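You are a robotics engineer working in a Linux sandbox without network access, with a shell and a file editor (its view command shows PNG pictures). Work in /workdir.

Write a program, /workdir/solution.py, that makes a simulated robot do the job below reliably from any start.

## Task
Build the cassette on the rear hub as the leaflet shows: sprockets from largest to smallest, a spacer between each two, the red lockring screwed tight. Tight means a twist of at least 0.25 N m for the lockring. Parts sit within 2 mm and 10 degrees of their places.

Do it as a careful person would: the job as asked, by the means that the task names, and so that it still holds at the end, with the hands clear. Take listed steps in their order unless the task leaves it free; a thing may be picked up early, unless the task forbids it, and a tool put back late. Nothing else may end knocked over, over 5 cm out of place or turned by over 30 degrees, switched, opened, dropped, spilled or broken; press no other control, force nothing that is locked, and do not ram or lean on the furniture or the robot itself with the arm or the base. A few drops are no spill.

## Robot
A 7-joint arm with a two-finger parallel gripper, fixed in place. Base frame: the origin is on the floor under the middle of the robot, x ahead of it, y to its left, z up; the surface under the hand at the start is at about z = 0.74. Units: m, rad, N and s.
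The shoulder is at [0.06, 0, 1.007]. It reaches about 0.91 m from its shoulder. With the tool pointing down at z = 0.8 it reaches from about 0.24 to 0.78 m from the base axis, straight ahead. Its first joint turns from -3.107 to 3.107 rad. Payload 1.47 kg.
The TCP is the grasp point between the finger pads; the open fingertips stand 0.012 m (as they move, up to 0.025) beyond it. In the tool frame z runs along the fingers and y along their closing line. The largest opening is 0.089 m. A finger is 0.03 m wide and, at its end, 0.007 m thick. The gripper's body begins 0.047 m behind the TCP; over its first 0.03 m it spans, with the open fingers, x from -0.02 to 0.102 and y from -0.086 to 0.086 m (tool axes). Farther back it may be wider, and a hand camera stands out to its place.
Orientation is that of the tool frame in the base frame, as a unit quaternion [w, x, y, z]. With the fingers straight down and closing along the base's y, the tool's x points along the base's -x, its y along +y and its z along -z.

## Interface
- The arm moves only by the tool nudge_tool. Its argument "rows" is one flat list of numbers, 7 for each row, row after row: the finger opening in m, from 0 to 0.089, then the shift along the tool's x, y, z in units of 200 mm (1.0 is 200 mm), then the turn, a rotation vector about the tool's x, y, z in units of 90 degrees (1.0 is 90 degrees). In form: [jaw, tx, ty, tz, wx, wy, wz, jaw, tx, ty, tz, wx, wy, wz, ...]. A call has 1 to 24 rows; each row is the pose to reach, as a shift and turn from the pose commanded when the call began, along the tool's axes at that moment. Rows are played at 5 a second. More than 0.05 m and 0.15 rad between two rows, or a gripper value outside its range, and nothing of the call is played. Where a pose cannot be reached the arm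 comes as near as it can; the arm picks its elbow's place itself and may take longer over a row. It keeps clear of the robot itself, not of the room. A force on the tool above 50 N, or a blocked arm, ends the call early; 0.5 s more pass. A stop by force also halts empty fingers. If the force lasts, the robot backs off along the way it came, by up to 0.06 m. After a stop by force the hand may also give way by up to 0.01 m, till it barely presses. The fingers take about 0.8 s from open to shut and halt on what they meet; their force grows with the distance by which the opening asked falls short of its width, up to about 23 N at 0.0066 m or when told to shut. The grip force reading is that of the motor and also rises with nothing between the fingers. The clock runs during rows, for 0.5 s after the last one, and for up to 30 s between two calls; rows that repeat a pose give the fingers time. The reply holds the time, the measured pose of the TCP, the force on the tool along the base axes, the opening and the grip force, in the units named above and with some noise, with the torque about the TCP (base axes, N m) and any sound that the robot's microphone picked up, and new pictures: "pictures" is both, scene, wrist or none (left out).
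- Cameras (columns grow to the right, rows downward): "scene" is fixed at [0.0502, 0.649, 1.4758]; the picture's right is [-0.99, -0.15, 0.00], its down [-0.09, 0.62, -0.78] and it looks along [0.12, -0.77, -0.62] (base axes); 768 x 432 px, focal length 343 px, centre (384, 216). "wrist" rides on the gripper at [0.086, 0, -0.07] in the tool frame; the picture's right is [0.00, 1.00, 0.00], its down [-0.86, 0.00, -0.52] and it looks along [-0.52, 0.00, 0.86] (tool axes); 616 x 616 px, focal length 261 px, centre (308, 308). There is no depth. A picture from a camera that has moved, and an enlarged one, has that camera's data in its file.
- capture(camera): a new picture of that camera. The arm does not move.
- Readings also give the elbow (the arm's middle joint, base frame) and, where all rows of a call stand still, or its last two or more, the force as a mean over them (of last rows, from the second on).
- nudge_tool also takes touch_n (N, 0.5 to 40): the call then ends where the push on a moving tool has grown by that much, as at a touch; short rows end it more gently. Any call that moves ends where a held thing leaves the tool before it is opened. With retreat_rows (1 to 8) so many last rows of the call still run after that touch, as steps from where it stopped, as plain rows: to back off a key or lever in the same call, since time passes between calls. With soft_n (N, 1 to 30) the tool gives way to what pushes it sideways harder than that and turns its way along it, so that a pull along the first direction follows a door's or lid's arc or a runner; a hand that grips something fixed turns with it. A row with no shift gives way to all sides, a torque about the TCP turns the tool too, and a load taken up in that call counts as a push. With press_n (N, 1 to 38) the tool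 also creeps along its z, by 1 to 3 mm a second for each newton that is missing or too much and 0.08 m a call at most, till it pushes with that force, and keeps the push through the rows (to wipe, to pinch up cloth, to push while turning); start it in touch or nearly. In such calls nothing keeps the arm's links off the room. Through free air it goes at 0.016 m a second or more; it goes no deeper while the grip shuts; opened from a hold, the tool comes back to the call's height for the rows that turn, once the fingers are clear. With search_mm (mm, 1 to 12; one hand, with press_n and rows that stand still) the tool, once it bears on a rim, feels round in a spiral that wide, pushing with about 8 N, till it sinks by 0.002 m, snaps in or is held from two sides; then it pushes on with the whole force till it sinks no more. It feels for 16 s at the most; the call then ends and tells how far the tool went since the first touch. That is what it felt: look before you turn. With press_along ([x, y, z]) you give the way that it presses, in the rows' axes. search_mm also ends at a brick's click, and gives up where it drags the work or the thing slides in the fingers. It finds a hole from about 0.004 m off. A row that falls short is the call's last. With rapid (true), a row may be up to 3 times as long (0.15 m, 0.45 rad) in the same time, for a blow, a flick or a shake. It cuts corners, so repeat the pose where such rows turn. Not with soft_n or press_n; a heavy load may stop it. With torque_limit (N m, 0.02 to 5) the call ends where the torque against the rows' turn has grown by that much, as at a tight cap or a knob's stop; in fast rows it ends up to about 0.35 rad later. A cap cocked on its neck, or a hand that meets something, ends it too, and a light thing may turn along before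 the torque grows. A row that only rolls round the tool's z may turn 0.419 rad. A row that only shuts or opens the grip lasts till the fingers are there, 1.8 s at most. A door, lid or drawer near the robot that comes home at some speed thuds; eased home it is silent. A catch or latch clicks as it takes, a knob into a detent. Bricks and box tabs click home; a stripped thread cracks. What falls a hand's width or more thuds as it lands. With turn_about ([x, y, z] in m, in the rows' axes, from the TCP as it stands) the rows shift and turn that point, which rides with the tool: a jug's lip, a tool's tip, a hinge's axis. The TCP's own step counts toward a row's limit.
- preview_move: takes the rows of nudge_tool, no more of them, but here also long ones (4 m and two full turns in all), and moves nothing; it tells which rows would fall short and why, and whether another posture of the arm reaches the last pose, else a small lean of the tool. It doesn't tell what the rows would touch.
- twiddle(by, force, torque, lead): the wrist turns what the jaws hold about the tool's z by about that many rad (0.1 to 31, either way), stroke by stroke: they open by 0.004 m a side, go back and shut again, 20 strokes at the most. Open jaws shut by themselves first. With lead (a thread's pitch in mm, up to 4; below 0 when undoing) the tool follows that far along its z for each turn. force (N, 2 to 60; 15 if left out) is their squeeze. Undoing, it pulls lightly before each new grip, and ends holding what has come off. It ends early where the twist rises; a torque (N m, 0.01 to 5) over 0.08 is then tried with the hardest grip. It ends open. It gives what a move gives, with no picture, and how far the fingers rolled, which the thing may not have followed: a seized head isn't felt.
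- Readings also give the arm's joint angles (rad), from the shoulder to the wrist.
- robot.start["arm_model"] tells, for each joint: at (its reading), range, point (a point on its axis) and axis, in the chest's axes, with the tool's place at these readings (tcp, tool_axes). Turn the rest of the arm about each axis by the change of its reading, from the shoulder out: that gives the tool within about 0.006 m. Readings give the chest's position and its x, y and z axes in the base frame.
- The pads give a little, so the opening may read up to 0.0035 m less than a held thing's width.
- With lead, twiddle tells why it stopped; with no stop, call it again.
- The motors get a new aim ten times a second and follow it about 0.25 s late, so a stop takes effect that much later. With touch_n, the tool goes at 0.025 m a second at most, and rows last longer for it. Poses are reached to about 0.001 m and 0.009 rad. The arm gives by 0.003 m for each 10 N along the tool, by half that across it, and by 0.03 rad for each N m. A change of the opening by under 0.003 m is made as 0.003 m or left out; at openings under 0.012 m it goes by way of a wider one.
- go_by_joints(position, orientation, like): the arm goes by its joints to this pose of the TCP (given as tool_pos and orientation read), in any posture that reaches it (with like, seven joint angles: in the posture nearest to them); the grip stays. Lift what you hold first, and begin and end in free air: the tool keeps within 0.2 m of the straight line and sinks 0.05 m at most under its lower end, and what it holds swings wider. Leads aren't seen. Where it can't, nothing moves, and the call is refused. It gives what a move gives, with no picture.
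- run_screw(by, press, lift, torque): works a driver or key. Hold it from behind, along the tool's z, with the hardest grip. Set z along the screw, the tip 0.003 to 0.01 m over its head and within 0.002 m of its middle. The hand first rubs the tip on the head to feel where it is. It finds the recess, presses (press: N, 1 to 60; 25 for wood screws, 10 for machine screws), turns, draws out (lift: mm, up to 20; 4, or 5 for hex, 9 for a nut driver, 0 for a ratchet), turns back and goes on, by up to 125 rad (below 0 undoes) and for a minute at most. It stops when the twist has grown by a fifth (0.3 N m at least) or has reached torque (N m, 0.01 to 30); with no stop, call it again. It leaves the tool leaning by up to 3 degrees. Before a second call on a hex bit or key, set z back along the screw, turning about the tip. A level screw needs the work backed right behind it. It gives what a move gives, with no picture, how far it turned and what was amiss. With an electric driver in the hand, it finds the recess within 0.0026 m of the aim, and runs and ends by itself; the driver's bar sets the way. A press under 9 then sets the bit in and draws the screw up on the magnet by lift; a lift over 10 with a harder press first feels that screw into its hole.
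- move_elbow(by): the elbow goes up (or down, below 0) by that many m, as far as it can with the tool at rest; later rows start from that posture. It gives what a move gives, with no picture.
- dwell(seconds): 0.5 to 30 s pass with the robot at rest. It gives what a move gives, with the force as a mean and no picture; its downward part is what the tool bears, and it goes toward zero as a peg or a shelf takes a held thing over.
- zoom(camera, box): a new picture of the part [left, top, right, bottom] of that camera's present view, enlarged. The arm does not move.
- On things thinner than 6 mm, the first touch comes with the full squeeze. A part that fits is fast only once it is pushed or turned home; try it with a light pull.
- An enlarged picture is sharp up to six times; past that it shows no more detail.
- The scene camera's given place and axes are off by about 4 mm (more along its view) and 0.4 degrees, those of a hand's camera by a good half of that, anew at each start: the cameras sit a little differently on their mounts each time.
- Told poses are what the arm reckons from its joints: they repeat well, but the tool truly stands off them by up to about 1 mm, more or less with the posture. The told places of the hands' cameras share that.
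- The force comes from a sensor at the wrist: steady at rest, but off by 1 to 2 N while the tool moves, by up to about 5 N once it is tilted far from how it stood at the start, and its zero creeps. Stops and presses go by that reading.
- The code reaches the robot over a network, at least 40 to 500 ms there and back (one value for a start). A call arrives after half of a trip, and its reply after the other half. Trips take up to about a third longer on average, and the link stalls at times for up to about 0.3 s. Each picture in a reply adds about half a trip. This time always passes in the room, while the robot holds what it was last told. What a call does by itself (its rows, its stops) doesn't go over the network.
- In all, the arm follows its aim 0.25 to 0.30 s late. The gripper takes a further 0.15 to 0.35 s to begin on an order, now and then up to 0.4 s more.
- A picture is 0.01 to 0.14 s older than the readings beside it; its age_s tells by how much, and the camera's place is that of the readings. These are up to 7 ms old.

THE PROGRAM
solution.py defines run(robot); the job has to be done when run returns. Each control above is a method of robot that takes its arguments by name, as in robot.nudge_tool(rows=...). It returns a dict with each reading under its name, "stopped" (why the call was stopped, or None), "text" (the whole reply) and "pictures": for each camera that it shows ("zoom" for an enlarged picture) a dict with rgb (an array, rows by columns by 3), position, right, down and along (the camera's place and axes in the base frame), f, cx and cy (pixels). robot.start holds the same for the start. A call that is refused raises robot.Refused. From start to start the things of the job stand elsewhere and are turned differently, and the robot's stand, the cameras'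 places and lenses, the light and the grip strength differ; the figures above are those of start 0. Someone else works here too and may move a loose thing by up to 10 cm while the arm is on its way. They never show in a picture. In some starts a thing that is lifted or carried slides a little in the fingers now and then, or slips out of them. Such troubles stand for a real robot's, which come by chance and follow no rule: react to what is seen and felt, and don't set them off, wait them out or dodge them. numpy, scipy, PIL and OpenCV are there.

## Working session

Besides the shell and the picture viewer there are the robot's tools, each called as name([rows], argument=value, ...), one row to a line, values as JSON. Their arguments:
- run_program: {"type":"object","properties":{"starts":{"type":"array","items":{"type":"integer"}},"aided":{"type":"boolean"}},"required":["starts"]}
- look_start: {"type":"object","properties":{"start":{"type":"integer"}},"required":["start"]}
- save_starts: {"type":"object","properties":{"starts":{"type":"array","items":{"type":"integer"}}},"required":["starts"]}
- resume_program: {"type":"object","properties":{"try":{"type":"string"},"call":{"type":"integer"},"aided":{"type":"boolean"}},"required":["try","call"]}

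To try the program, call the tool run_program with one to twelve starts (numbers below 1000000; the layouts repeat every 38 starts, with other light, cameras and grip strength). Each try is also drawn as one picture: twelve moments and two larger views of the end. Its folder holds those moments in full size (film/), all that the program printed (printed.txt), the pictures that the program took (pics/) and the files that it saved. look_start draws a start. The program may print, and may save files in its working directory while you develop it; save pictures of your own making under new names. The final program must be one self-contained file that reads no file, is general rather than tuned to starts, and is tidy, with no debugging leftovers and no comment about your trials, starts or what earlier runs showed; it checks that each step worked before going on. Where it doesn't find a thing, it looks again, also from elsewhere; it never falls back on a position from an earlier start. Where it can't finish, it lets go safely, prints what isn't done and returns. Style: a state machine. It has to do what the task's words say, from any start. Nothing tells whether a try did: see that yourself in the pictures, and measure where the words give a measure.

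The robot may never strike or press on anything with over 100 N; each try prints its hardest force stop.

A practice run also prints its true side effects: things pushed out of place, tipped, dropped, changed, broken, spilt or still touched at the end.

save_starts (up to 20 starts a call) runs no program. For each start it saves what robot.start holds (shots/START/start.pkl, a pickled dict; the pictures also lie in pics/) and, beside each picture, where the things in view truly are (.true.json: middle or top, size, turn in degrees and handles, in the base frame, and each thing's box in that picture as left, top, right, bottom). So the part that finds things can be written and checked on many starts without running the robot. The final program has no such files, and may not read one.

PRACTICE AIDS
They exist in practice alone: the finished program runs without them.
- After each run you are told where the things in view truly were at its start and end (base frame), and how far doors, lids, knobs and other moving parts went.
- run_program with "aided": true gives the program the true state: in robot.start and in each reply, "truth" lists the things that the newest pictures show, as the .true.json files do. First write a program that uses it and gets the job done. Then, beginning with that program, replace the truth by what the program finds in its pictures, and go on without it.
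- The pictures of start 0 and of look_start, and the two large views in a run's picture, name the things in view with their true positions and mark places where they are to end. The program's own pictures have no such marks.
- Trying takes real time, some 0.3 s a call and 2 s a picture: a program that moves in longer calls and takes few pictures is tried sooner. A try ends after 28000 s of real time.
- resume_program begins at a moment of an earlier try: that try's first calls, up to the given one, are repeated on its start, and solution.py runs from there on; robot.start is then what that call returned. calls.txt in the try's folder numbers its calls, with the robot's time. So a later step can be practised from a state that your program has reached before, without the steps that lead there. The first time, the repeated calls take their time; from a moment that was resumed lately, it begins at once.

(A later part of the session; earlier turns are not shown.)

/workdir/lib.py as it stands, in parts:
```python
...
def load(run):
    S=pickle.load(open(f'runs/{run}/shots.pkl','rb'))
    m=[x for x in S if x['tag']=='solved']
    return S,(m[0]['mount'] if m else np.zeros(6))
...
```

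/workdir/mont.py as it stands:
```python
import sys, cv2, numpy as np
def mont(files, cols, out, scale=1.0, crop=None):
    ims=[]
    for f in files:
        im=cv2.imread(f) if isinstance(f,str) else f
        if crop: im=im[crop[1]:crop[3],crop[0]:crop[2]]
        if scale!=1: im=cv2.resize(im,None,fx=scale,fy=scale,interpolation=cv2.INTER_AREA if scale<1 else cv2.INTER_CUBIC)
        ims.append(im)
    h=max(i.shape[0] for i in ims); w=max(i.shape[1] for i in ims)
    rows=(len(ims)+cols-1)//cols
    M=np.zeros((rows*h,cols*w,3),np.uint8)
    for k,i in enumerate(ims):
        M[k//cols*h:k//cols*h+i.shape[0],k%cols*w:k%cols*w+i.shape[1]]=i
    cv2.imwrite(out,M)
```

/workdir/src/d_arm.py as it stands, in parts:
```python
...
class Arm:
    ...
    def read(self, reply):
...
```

```bash
cd /workdir && cat src/c1_hub.py src/c2_parts.py
```

```text
def find_holes(view, guess, reach):
    """The flange's middle and the pixels of its spoke holes, or None."""
    plan = Plan(view, guess, reach + 0.03, 0.0002)
    light = cv2.GaussianBlur(plan.light, (0, 0), 1.2)
    patch = cv2.getStructuringElement(cv2.MORPH_ELLIPSE, (21, 21))
    dark = cv2.morphologyEx(light, cv2.MORPH_BLACKHAT, patch)
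    spots = []
    _, labels, stats, _ = cv2.connectedComponentsWithStats((dark > 0.35).astype(np.uint8))
    for label, (left, top, width, height, area) in enumerate(stats):
        if 55 < area < 220 and area > 0.62 * width * height and 0.72 < width / height < 1.38:
            box = np.s_[top:top + height, left:left + width]
            weight = (labels[box] == label) * np.minimum(dark[box], 0.6 * dark[box].max())
            spots.append((plan.points[box] * weight[..., None]).sum((0, 1)) / weight.sum())
    spots = np.array(spots).reshape(-1, 3)
    flat = spots[:, 0] + 1j * spots[:, 1]
    best, best_middle = np.zeros(len(flat), bool), None
    for i, j in zip(*np.nonzero(abs(abs(flat[:, None] - flat) - 0.021) < 0.013)):
        chord = flat[j] - flat[i]
        middle = flat[i] + chord / 2 + 1j * chord * np.sqrt(HOLE_CIRCLE ** 2 / abs(chord) ** 2 - 0.25)
        ring = middle + (flat[i] - middle) * np.exp(2j * np.pi * np.arange(HOLE_COUNT) / HOLE_COUNT)
        fits = abs(flat[:, None] - ring).min(1) < 0.0009
        if fits.sum() > best.sum():
            best, best_middle = fits, middle
    if best.sum() < 6:
        return None
    return np.array([best_middle.real, best_middle.imag, guess[2]]), view.pixel(spots[best])


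def solve_hub(sightings, guess):
    """The flange's middle, the bearing of a hole and the camera's mount error from
    several (view, hole pixels)."""
    def spokes(values):
        for view, pixels in sightings:
            view.set_mount(values[4:])
            places = view.on_level(pixels, values[2]) - values[:3]
            yield places[:, 0] + 1j * places[:, 1]

    def misfit(values):
        seen = np.concatenate(list(spokes(values)))
        slip = wrap(np.angle(seen) - values[3], 2 * np.pi / HOLE_COUNT)
        return np.r_[(abs(seen) - HOLE_CIRCLE) / 0.0004, slip * HOLE_CIRCLE / 0.0004,
                     (values[2] - FLANGE_Z) / 0.0005, values[4:7] / 0.002, values[7:] / 0.004]

    values = np.r_[guess, np.zeros(7)]
    phases = [np.exp(1j * HOLE_COUNT * np.angle(s - ring_middle(s))).sum() for s in spokes(values)]
    values[3] = np.angle(sum(phases)) / HOLE_COUNT
    values = least_squares(lambda v: np.r_[np.concatenate([abs(s) for s in spokes(np.r_[v, 0, 0, 0])])
                                           - HOLE_CIRCLE, 0.1 * v[4:], v[2:4] - values[2:4]],
                           values[:7], x_scale=0.001).x
    fit = least_squares(misfit, np.r_[values, 0, 0, 0], x_scale=0.001, loss="soft_l1")
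    return fit.x[:3], fit.x[3], fit.x[4:], np.median(abs(fit.fun)) * 0.0004


def ring_middle(points):
    """The middle of the circle through these points of the complex plane."""
    x, y, _ = np.linalg.lstsq(np.c_[2 * points.real, 2 * points.imag, np.ones(len(points))],
                              abs(points) ** 2, rcond=None)[0]
    return x + 1j * y


def spline_evidence(view, flange, phase):
    """How strongly upright edges show where splines at this bearing would have them."""
    light = cv2.GaussianBlur(np.log(view.rgb.mean(-1) + 6), (0, 0), 1.0)
    middles = phase + SPLINE_PITCH * np.arange(9)
    middles = middles[abs(wrap(middles - bearing(view.eye - flange))) < 50 * DEG]
    angles = (middles[:, None, None] + np.array([-SPLINE_HALF, SPLINE_HALF])[:, None]
              + np.linspace(-2.5, 2.5, 11) * DEG)[..., None]
    heights = np.linspace(SEAT + 0.004, SPLINE_TOP - 0.004, 40)
    points = flange + np.stack(np.broadcast_arrays(
        SPLINE_RADIUS * np.cos(angles), SPLINE_RADIUS * np.sin(angles), heights), -1)
    return np.ptp(view.sample(light, points).mean(-1), axis=-1).mean()




def sprocket_outline(teeth):
    """Points along a sprocket's rim and bore and the outward normals there, as complex numbers.
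    A normal is as long as its piece of the outline."""
    shares = np.r_[-TOOTH_SHARES[::-1], TOOTH_SHARES[:-1]]
    rises = np.r_[TOOTH_RISES[::-1], TOOTH_RISES[:-1]]
    rim = (pitch_radius(teeth) + rises) * np.exp(2j * np.pi * (np.arange(teeth)[:, None] + shares) / teeth)
    bore = (np.array([0.0166, 0.0166, 0.0177, 0.0177])
            * np.exp(1j * DEG * (40 * np.arange(9)[:, None] + np.array([-10, 10, 10.3, 29.7]))))
    points, normals = [], []
    for corners in (rim.ravel(), bore.ravel()[::-1]):
        sides = np.roll(corners, -1) - corners
        for share in (0.25, 0.75):
            points.append(corners + share * sides)
            normals.append(-0.5j * sides)
    return np.concatenate(points), np.concatenate(normals)


def upright(yaw, lean=0.0, spin=0.0):
    """A standing sprocket's axes: x towards a tooth of its bore, z out of its numbered face."""
    right = heading(yaw)
    return turn(right * lean) @ np.column_stack([right, UP, np.cross(right, UP)]) @ turn(UP * spin)


def fit_sprocket(view, teeth, middle, yaw, lean, reach):
    """A standing sprocket's middle, yaw, lean and spin from its bright upper edges, and how
    clearly these show. The view has to look down on its numbered face."""
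    pale = np.log(view.rgb.min(-1) + 15)
    pixel = np.linalg.norm(middle - view.eye) / view.focal
    points, normals = (np.c_[z.real, z.imag, 0 * z.real] for z in sprocket_outline(teeth))
    frame = upright(yaw, lean, RACK_SPIN)
    weights = normals @ frame.T @ unit(view.eye - middle)
    lengths = np.linalg.norm(normals, axis=1)
    shown = (weights > 0.25 * lengths) & ((middle + points @ frame.T)[:, 2] > TABLE_Z + 0.03)
    points, outward = points[shown], normals[shown] / lengths[shown, None]
    weights = weights[shown] / weights[shown].sum()
    face = UP * SPROCKET_THICK / 2

    def contrast(image, gap, middles, frame):
        probes = np.array([points + side * face + way * gap * outward
                           for side, way in ((1, 1), (1, -1), (-1, -1), (-1, 1))])
        values = view.sample(image, middles[..., None, None, :] + probes @ frame.T)
        steps = np.tanh(2 * (values[..., 0::2, :] - values[..., 1::2, :]))
        return steps.mean(-2) @ weights

    soft = cv2.GaussianBlur(pale, (0, 0), 0.0005 / pixel)
    line = np.arange(-reach, reach + 1e-6, 0.001)
    grid = (middle + line[:, None, None] * heading(yaw) + line[:, None] * heading(yaw + np.pi / 2)).reshape(-1, 3)
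    tries = []
    for swing in np.array([-3, 0, 3]) * DEG:
        scores = contrast(soft, 0.0009, grid, upright(yaw + swing, lean, RACK_SPIN))
        tries.append((scores.max(), np.r_[grid[scores.argmax()], yaw + swing, lean, RACK_SPIN]))
    values = max(tries, key=lambda t: t[0])[1]
    scale = np.r_[[0.001] * 3, [0.001 / pitch_radius(teeth)] * 3]
    for image, gap in ((soft, 0.0009), (cv2.GaussianBlur(pale, (0, 0), 0.00025 / pixel), 0.0005)):
        def loss(steps):
            v = values + steps * scale
            return (0.01 * ((v[2] - middle[2]) / 0.001) ** 2 + 0.002 * ((v[4] - lean) / (3 * DEG)) ** 2
                    - contrast(image, gap, v[:3], upright(*v[3:])))
        fit = minimize(loss, np.zeros(6), method="Nelder-Mead", options=dict(
            initial_simplex=np.vstack([np.zeros(6), 0.6 * np.eye(6)]), xatol=0.01, fatol=1e-4))
        values = values + fit.x * scale
    return values[:3], values[3], values[4], values[5], -fit.fun


def find_rings(view, middle, half, red, floor=RAIL_Z, step=0.001):
    """Lying spacers, or red lockrings, as (clearness, middle of the underside), best first."""
    plan = Plan(view, at_height(middle, floor + (LOCKRING_THICK / 2 if red else SPACER_THICK)), half, step)
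    colour = plan.red if red else plan.grey
    radius = np.hypot(*plan.offsets(0.027))
    inner = LOCKRING_INNER if red else SPACER_INNER
    band = ramp(radius, inner - step, inner + step) * ramp(-radius, -RING_OUTER - step, step - RING_OUTER)
    beside = (abs(radius - (inner + RING_OUTER) / 2) < 0.007) * (1 - band)
    score = mean_under(colour, band) - mean_under(colour, beside)
    rings = []
    for value, column, row in peaks(score, 0.03 / step, 8):
        if value > 0.4:
            top = np.maximum(score - 0.85 * value, 0) * (
                np.linalg.norm(plan.points - plan.point(column, row), axis=-1) < 0.005)
            rings.append((value, at_height((plan.points * top[..., None]).sum((0, 1)) / top.sum(), floor)))
    return rings
```

```bash
cd /workdir && cat rep.py lib.py; ls runs | tr '\n' ' '; echo; grep -h -A2 twiddle runs/024_start2/log.txt runs/030_start3/log.txt runs/030_start4/log.txt | cut -c1-260; grep -h twiddle runs/024_start2/trace.txt runs/030_start3/trace.txt runs/02[5-9]*/trace.txt | cut -c1-330; echo; grep "left the tool" runs/*/trace.txt | cut -c1-200
```

```text
import sys,glob,re
for d in sorted(glob.glob(f'runs/{sys.argv[1]}_start*'),key=lambda d:int(d.split('start')[1])):
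    L=open(d+'/log.txt').read().replace('\n ',' ').splitlines(); out=[]
    for l in L:
        m=re.match(r'\[(\d+)\] (.*)',l)
        if not m: continue
        n,t=m.groups(); num=[float(x) for x in re.findall(r'-?\d+\.\d*(?:e-?\d+)?',t)]
        if t.startswith('== part'): out.append('|'+t[8:].replace('spacer','s').replace('lockring','L'))
        elif t.startswith('felt') and (max(abs(x) for x in num[:3])>2 or num[4]>.0006): out.append('slid(%.0f,%.0f,%.0f)'%tuple(num[:3]))
        elif t.startswith('lowered') and 'None' not in t and num[0]>.033 and num[0]>num[1]+.006: out.append('low%.1f'%(num[0]*1e3))
        elif t.startswith('pressed') and abs(num[0])>.0007: out.append('gap%.1f'%(num[0]*1e3))
        elif t.startswith('pinched') and num[-1]<.075: out.append('clr%.0f'%(num[-1]*1e3))
        elif t.startswith('twists'): out.append('tw%.2f/%.0fN'%(max(num[:-1]),num[-1]))
        elif t.startswith('twiddle'): out.append('twid(%s %.0f)'%(t[8:30].split()[0:4] if 'None' not in t else '',num[-4]))
        elif t.startswith(('TROUBLE','EXC','!','on the','lockring top')): out.append(f'[{n}]'+re.sub(r'\s+',' ',t)[:int(sys.argv[2]) if len(sys.argv)>2 else 110])
    print(d.split('/')[1],' '.join(out))
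import pickle,glob,sys,time
exec(''.join(open(p).read() for p in sorted(glob.glob('/workdir/src/*.py')) if 'dev' not in p and not p.startswith('/workdir/src/z')))
from mont import mont
np.set_printoptions(precision=4,suppress=True,linewidth=170)
def load(run):
    S=pickle.load(open(f'runs/{run}/shots.pkl','rb'))
    m=[x for x in S if x['tag']=='solved']
    return S,(m[0]['mount'] if m else np.zeros(6))
def rectv(v,c,ex,ey,hx,hy,res):
    X,Y=np.meshgrid(np.arange(-hx,hx,res),np.arange(hy,-hy,-res))
    return np.clip(v.warp(c+X[...,None]*ex+Y[...,None]*ey),0,255).astype(np.uint8)[...,::-1].copy()
def bgr(v): return v.picture['rgb'][...,::-1].copy()
def dots(im,px,col=(0,255,0),r=1):
    for p in np.reshape(px,(-1,2)): cv2.circle(im,(int((p[0]-.5)*16),int((p[1]-.5)*16)),int(r*16),col,-1,cv2.LINE_AA,4)
    return im
003_start0 004_start0 005_start0 006_start0 007_start0 008_start0 009_start0 010_start1 010_start13 010_start14 010_start16 010_start21 010_start22 010_start30 010_start8 011_start1 011_start16 011_start21 011_start8 012_start1 013_start0 013_start1 013_start8 014_start8 015_start1 016_start8 017_start0 017_start8 018_start0 019_start0 019_start8 020_start8 021_start8 022_start0 023_start2 024_start0 024_start2 024_start4 025_start2 026_start2 027_start2 028_start2 029_start2 030_start10 030_start13 030_start22 030_start24 030_start3 030_start30 030_start4 030_start8 031_start13 032_start24 033_start0 033_start12 033_start21 033_start5 033_start9 
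[342] twiddle None 17.802 [-0.0002  0.0006  0.0614]
[366] twists [0.02 0.03 0.03 0.04 0.04 0.04 0.04 0.04 0.05 0.04 0.05 0.04 0.02 0.04 0.02 0.03 0.04 0.05 0.04 0.05] 27.8
[367] EXC [('prove_lockring', 922)] SystemError('not tight')
--
[349] twiddle None 17.977 [0.0005 0.0006 0.0607]
[373] twists [0.04 0.02 0.03 0.02 0.02 0.02 0.04 0.03 0.03 0.05 0.03 0.04 0.05 0.04 0.04 0.05 0.04 0.04 0.02 0.02] 27.7
[374] EXC [('prove_lockring', 922)] SystemError('not tight')
355 twiddle {'by': 31, 'force': 20, 'torque': 0.45, 'lead': 1.0}  -> 850.1 [0.7103, -0.05, 0.9121] F [-0.14, -0.07, -0.17] T [0.01, -0.01, 0.01] w 0.0611 J  
356 twiddle {'by': 31, 'force': 20, 'torque': 0.45, 'lead': 1.0}  -> 921.5 [0.7115, -0.0491, 0.9121] F [0.15, -0.41, -0.21] T [0.02, 0.03, 0.01] w 0.0616 J  
342 twiddle {'by': 24, 'force': 20, 'torque': 0.45, 'lead': 1.0}  -> 850.5 [0.6101, -0.0999, 0.9137] F [0.65, -0.57, -1.94] T [0.04, 0.08, 0.01] w 0.062 J  
2 twiddle {'by': 8, 'force': 20, 'torque': 0.45, 'lead': 1.0}  -> 962.1 [0.7101, -0.0498, 0.9144] F [0.05, -0.04, -0.25] T [0.03, -0.01, 0.01] w 0.0616 J  
4 twiddle {'by': 8, 'force': 20, 'torque': 0.45, 'lead': 1.0}  -> 1006.6 [0.7105, -0.0502, 0.9142] F [0.03, -0.07, -0.3] T [-0.03, -0.02, 0.02] w 0.0619 J  
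6 twiddle {'by': 8, 'force': 20, 'torque': 0.45, 'lead': 1.0}  -> 1040.0 [0.7104, -0.0495, 0.9143] F [-0.02, -0.1, -0.14] T [0.0, 0.0, 0.01] w 0.0629 J  
8 twiddle {'by': 8, 'force': 20, 'torque': 0.45, 'lead': 1.0}  -> 1087.3 [0.7111, -0.051, 0.9155] F [0.07, -0.2, -0.12] T [0.02, 0.01, 0.0] w 0.0629 J  

runs/012_start1/trace.txt:91 nudge_tool {} (4, [0.0, 0.0, 0.0, 60.6, 0.0, 0.0, 0.0]) -> 191.0 [0.6104, -0.0503, 0.9382] F [0.37, 0.1, -0.77] T [0.01, -0.04, -0.02] w 0.0276 J  stopped in row 4: the he
runs/013_start1/trace.txt:74 nudge_tool {} (8, [0.0, -0.0, -0.0, -25.0, 0.0, 0.0, 0.0]) -> 152.3 [0.5859, 0.2892, 0.8781] F [0.08, -0.11, -0.35] T [0.0, -0.02, -0.01] w 0.0 J  stopped in row 8: the he
runs/017_start0/trace.txt:92 nudge_tool {} (7, [0.0, 0.0, -0.0, -25.0, 0.0, 0.0, 0.0]) -> 199.2 [0.6669, 0.1353, 0.8778] F [0.15, 0.2, 0.1] T [-0.03, 0.02, 0.01] w 0.0 J  stopped in row 7: the held th
runs/023_start2/trace.txt:282 nudge_tool {} (10, [0.0, 0.0, -0.4, -178.9, 0.0, 0.0, 0.0]) -> 585.9 [0.5951, 0.2441, 0.9702] F [-0.2, -0.1, -0.1] T [0.01, -0.03, 0.0] w 0.0 J  stopped in row 6: the hel
runs/024_start0/trace.txt:303 go_by_joints {}  -> 719.8 [0.6335, -0.1471, 1.0104] F [-1.8, -6.3, 0.0] T [0.05, -0.08, 0.08] w 0.0 J [-0.667, 0.611, -0.005, 1.522, 1.269, 1.693, -0.599] the held thing 
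runs/030_start10/trace.txt:140 nudge_tool {} (9, [0.0, 0.0, 8.4, -167.8, 0.0, 0.0, 0.0]) -> 338.8 [0.6771, 0.1948, 1.0305] F [-0.11, 0.42, 0.26] T [-0.06, 0.01, 0.0] w 0.0 J  stopped in row 9: the hel
runs/033_start21/trace.txt:88 nudge_tool {} (3, [0.0, 0.0, 0.0, 0.0, 0.0, 0.0, 0.0]) -> 162.9 [0.2977, 0.497, 0.8337] F [-0.15, 1.13, 5.56] T [-0.01, -0.01, -0.05] w 0.0048 J  stopped in row 3: the he
```

View /workdir/start0/pics/000_wrist.png

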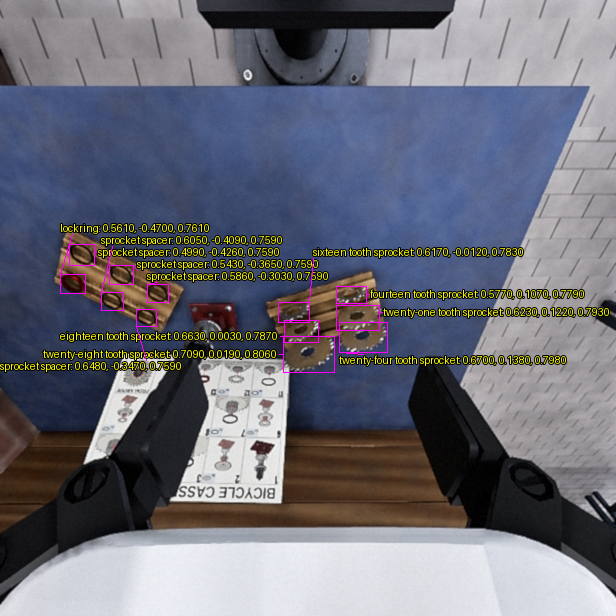

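```bash
cd /workdir && cat exp.py | head -90; cat mont.py; cat > t8.py <<'E'
exec(open('lib.py').read())
for r in ('033_start0','033_start5','033_start9','033_start21'):
    S=pickle.load(open(f'runs/{r}/shots.pkl','rb'))
    print(r,[(s['tag'],s.get('name','')[:8]) for s in S if s['tag'] in('scan','close','truth')])
    T=[s for s in S if s['tag']=='truth'][0]
    print(T.keys())
    for t in T['T']: print('  ',t['name'][:14],t['centre'],t.get('size'),t['yaw'],t['tilt'])
E
python3 t8.py | cut -c1-220
```

```text
def run(robot):
    J=Cassette(robot); arm=J.arm; rng=np.random.default_rng(int(abs(robot.start['tool_pos'][1])*1e6))
    s=J.begin
    while s!=J.next_part: s=s()
    order=[0,1,2,3,4,6,8,10,11]
    for d in order:
        J.done=d
        try:
            s=J.next_part
            rise=arm.rise; arm.rise=lambda z: None
            while s not in (J.carry_sprocket,J.fit_ring): s=s()
            arm.rise=rise
            u=rng.uniform(0.15,1.6)
            top=1.03 if J.part in TEETH else TRAVEL_Z
            arm.rise(arm.aim[2]+min(u,1)*(top-arm.aim[2]))
            if u>1:
                if J.part in TEETH:
                    J.frame=max((turn(UP*sp) for sp in J.spline+SPLINE_PITCH*(np.arange(9)+.5)),key=lambda f:(f@J.grip[1].T)[:,2]@heading(J.approach))
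                    j=arm.linkage.posture(*J.over_hub(1.03-J.hub[2]))
                else: j=arm.linkage.posture(at_height(J.hub,.96),J.hub_tool)
                p,t=arm.linkage.forward(arm.joints+(u-1)*(j-arm.joints))[:2]; arm.travel(p,t)
            arm.set_jaw(0.024 if J.part in TEETH else 0.06); log('dropped',J.part,u,arm.position)
            if J.part not in TEETH: J.rings[J.part]=[r for r in J.rings[J.part] if np.linalg.norm(r-J.found)>.01]
            arm.rise(TRAVEL_Z)
        except Trouble as e:
            arm.rise=rise; log('TROUBLE',J.part,e); arm.set_jaw(.03); arm.rise(TRAVEL_Z)
    arm.set_jaw(0.024); T={}
    def tr():
        for t in robot.capture(camera='wrist').get('truth',[]): T[(t['name'],tuple(t['centre']))]=t
    for place in (J.rack[0],J.hub,J.board[0]):
        out=arm.outward(place); left=np.cross(UP,out)
        for shift,side,lean in ((-0.03*out,out,21),(-0.15*out,out,30)):
            arm.eye_to(at_height(place+shift,1.12),side,lean*DEG); keep(arm.look(),'scan',mount=arm.mount); tr()
    for t in list(T.values()):
        c=np.array(t['centre'])
        if ('tooth' in t['name']) and c[2]>.7 and np.linalg.norm(c[:2])<.85:
            out=arm.outward(c); left=np.cross(UP,out)
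            for shift,side,lean in ((-0.08*out+0.09*left,out+left,9),(-0.08*out-0.09*left,out-left,9)):
                try: arm.eye_to(at_height(c+shift,EYE_Z),side,lean*DEG); keep(arm.zoom(c,0.16),'close',name=t['name'],mount=arm.mount)
                except Trouble as e: log('no view',t['name'])
    SHOTS.append(dict(tag='truth',T=list(T.values()),rack=J.rack,board=J.board,hub=J.hub))
    SHOTS[:]=[s for s in SHOTS if s['tag'] in('scan','close','truth')]
import sys, cv2, numpy as np
def mont(files, cols, out, scale=1.0, crop=None):
    ims=[]
    for f in files:
        im=cv2.imread(f) if isinstance(f,str) else f
        if crop: im=im[crop[1]:crop[3],crop[0]:crop[2]]
        if scale!=1: im=cv2.resize(im,None,fx=scale,fy=scale,interpolation=cv2.INTER_AREA if scale<1 else cv2.INTER_CUBIC)
        ims.append(im)
    h=max(i.shape[0] for i in ims); w=max(i.shape[1] for i in ims)
    rows=(len(ims)+cols-1)//cols
    M=np.zeros((rows*h,cols*w,3),np.uint8)
    for k,i in enumerate(ims):
        M[k//cols*h:k//cols*h+i.shape[0],k%cols*w:k%cols*w+i.shape[1]]=i
    cv2.imwrite(out,M)
033_start0 [('scan', ''), ('scan', ''), ('scan', ''), ('scan', ''), ('scan', ''), ('scan', ''), ('close', 'twenty-e'), ('close', 'twenty-e'), ('close', 'twenty-f'), ('close', 'twenty-f'), ('close', 'twenty-o'), ('close',
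dict_keys(['tag', 'T', 'rack', 'board', 'hub'])
   twenty-eight t [0.702, 0.016, 0.806] [0.117, 0.119, 0.002] -72.0 95
   sprocket space [0.621, -0.275, 0.751] [0.042, 0.041, 0.004] -10.0 26
   twenty-four to [0.694, 0.125, 0.758] [0.101, 0.102, 0.002] -82.0 20
   sprocket space [0.543, -0.365, 0.759] [0.042, 0.041, 0.004] -125.0 0
   twenty-one too [0.594, 0.112, 0.795] [0.089, 0.09, 0.002] -78.0 128
   sprocket space [0.499, -0.426, 0.759] [0.042, 0.041, 0.004] -125.0 0
   eighteen tooth [0.634, -0.007, 0.788] [0.077, 0.078, 0.002] -79.0 135
   sprocket space [0.647, -0.347, 0.759] [0.042, 0.041, 0.004] -126.0 0
   sixteen tooth  [0.609, -0.015, 0.783] [0.069, 0.07, 0.002] -72.0 95
   sprocket space [0.605, -0.409, 0.759] [0.042, 0.041, 0.004] -125.0 0
   fourteen tooth [0.57, 0.104, 0.779] [0.061, 0.062, 0.002] -72.0 95
   lockring [0.549, -0.448, 0.759] [0.042, 0.041, 0.009] -132.0 19
   sprocket rack [0.639, 0.058, 0.751] [0.24, 0.14, 0.022] -71.0 0
   spacer board [0.574, -0.387, 0.748] [0.23, 0.14, 0.017] -125.0 0
   leaflet [0.877, -0.244, 0.873] [0.42, 0.193, 0.265] -93.0 0
033_start5 [('scan', ''), ('scan', ''), ('scan', ''), ('scan', ''), ('scan', ''), ('scan', ''), ('close', 'twenty-e'), ('close', 'twenty-e'), ('close', 'twenty-f'), ('close', 'twenty-f'), ('close', 'twenty-o'), ('close',
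dict_keys(['tag', 'T', 'rack', 'board', 'hub'])
   twenty-eight t [0.662, 0.075, 0.805] [0.117, 0.119, 0.002] -94.0 130
   sprocket space [0.849, -0.201, 0.742] [0.042, 0.041, 0.004] -15.0 0
   twenty-four to [0.721, 0.188, 0.757] [0.101, 0.102, 0.002] -92.0 18
   sprocket space [0.593, -0.242, 0.759] [0.042, 0.041, 0.004] -93.0 0
   twenty-one too [0.64, 0.182, 0.763] [0.089, 0.09, 0.002] -155.0 180
   sprocket space [0.59, -0.317, 0.759] [0.042, 0.041, 0.004] -93.0 0
   eighteen tooth [0.646, 0.075, 0.787] [0.077, 0.078, 0.002] -88.0 95
   sprocket space [0.701, -0.085, 0.764] [0.042, 0.041, 0.004] 160.0 47
   sixteen tooth  [0.599, 0.073, 0.783] [0.069, 0.07, 0.002] -87.0 90
   sprocket space [0.669, -0.246, 0.759] [0.042, 0.041, 0.004] -93.0 0
   fourteen tooth [0.562, 0.138, 0.753] [0.061, 0.062, 0.002] 175.0 157
   lockring [0.702, -0.289, 0.753] [0.042, 0.041, 0.009] 73.0 155
   sprocket rack [0.646, 0.135, 0.751] [0.24, 0.14, 0.022] -87.0 0
   leaflet [0.948, 0.032, 0.873] [0.42, 0.193, 0.265] -86.0 0
   spacer board [0.631, -0.244, 0.748] [0.23, 0.14, 0.017] -93.0 0
033_start9 [('scan', ''), ('scan', ''), ('scan', ''), ('scan', ''), ('scan', ''), ('scan', ''), ('close', 'twenty-e'), ('close', 'twenty-e'), ('close', 'twenty-f'), ('close', 'twenty-f'), ('close', 'twenty-o'), ('close',
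dict_keys(['tag', 'T', 'rack', 'board', 'hub'])
   twenty-eight t [0.677, 0.098, 0.806] [0.117, 0.119, 0.002] -59.0 95
   sprocket space [0.535, -0.237, 0.759] [0.042, 0.041, 0.004] -102.0 0
   twenty-four to [0.581, 0.182, 0.796] [0.101, 0.102, 0.002] -61.0 109
   sprocket space [0.52, -0.311, 0.759] [0.042, 0.041, 0.004] -102.0 0
   twenty-one too [0.57, 0.178, 0.792] [0.089, 0.09, 0.002] -59.0 95
   sprocket space [0.505, -0.384, 0.759] [0.042, 0.041, 0.004] -102.0 0
   eighteen tooth [0.6, 0.049, 0.786] [0.077, 0.078, 0.002] -60.0 104
   sprocket space [0.6, -0.237, 0.759] [0.042, 0.041, 0.004] -107.0 0
   sixteen tooth  [0.594, 0.045, 0.783] [0.069, 0.07, 0.002] -59.0 95
   sprocket space [0.594, -0.326, 0.759] [0.042, 0.041, 0.004] -102.0 0
   fourteen tooth [0.483, 0.124, 0.741] [0.061, 0.062, 0.002] -67.0 180
   lockring [0.619, -0.197, 0.761] [0.042, 0.041, 0.009] -130.0 90
   sprocket rack [0.607, 0.124, 0.751] [0.24, 0.14, 0.022] -58.0 0
   spacer board [0.557, -0.318, 0.748] [0.23, 0.14, 0.017] -102.0 0
   leaflet [0.913, -0.123, 0.873] [0.42, 0.193, 0.265] -105.0 0
033_start21 [('scan', ''), ('scan', ''), ('scan', ''), ('scan', ''), ('scan', ''), ('scan', ''), ('close', 'twenty-e'), ('close', 'twenty-e'), ('close', 'twenty-f'), ('close', 'twenty-f'), ('close', 'twenty-o'), ('close'
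dict_keys(['tag', 'T', 'rack', 'board', 'hub'])
   twenty-eight t [0.315, 0.591, 0.806] [0.117, 0.119, 0.002] -11.0 95
   sprocket space [0.519, 0.346, 0.757] [0.042, 0.041, 0.004] -49.0 159
   twenty-four to [0.186, 0.589, 0.801] [0.101, 0.102, 0.002] -15.0 126
   sprocket space [0.547, 0.263, 0.759] [0.042, 0.041, 0.004] -41.0 0
   twenty-one too [0.182, 0.565, 0.792] [0.089, 0.09, 0.002] -11.0 95
   sprocket space [0.604, 0.214, 0.759] [0.042, 0.041, 0.004] -41.0 0
   eighteen tooth [0.298, 0.501, 0.786] [0.077, 0.078, 0.002] -12.0 104
   sprocket space [0.539, 0.369, 0.759] [0.042, 0.041, 0.004] -47.0 0
   sixteen tooth  [0.297, 0.495, 0.783] [0.069, 0.07, 0.002] -11.0 95
   sprocket space [0.596, 0.32, 0.759] [0.042, 0.041, 0.004] -41.0 0
   fourteen tooth [0.172, 0.508, 0.787] [0.061, 0.062, 0.002] -14.0 112
   lockring [0.692, 0.346, 0.744] [0.042, 0.041, 0.009] -44.0 180
   sprocket rack [0.247, 0.557, 0.751] [0.24, 0.14, 0.022] -10.0 0
   spacer board [0.572, 0.292, 0.748] [0.23, 0.14, 0.017] -41.0 0
   leaflet [0.649, 0.669, 0.873] [0.42, 0.193, 0.265] -35.0 0
```

```bash
cd /workdir && cat > t8.py <<'E'
exec(open('lib.py').read())
ims=[]
for r in ('033_start0','033_start5','033_start9','033_start21'):
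    S=pickle.load(open(f'runs/{r}/shots.pkl','rb'))
    C=[s for s in S if s['tag']=='close']
    for s in C[::2]:
        im=cv2.resize(s['pic']['rgb'][...,::-1],(300,300),interpolation=cv2.INTER_AREA); cv2.putText(im,r[4:]+' '+s['name'][:12],(3,14),0,.45,(0,255,0),1); ims.append(im)
    print(r,len(C),C[0]['pic']['rgb'].shape)
mont(ims,6,'v/m.png')
E
python3 t8.py
```

```text
033_start0 12 (616, 616, 3)
033_start5 12 (616, 616, 3)
033_start9 12 (616, 616, 3)
033_start21 12 (616, 616, 3)
```

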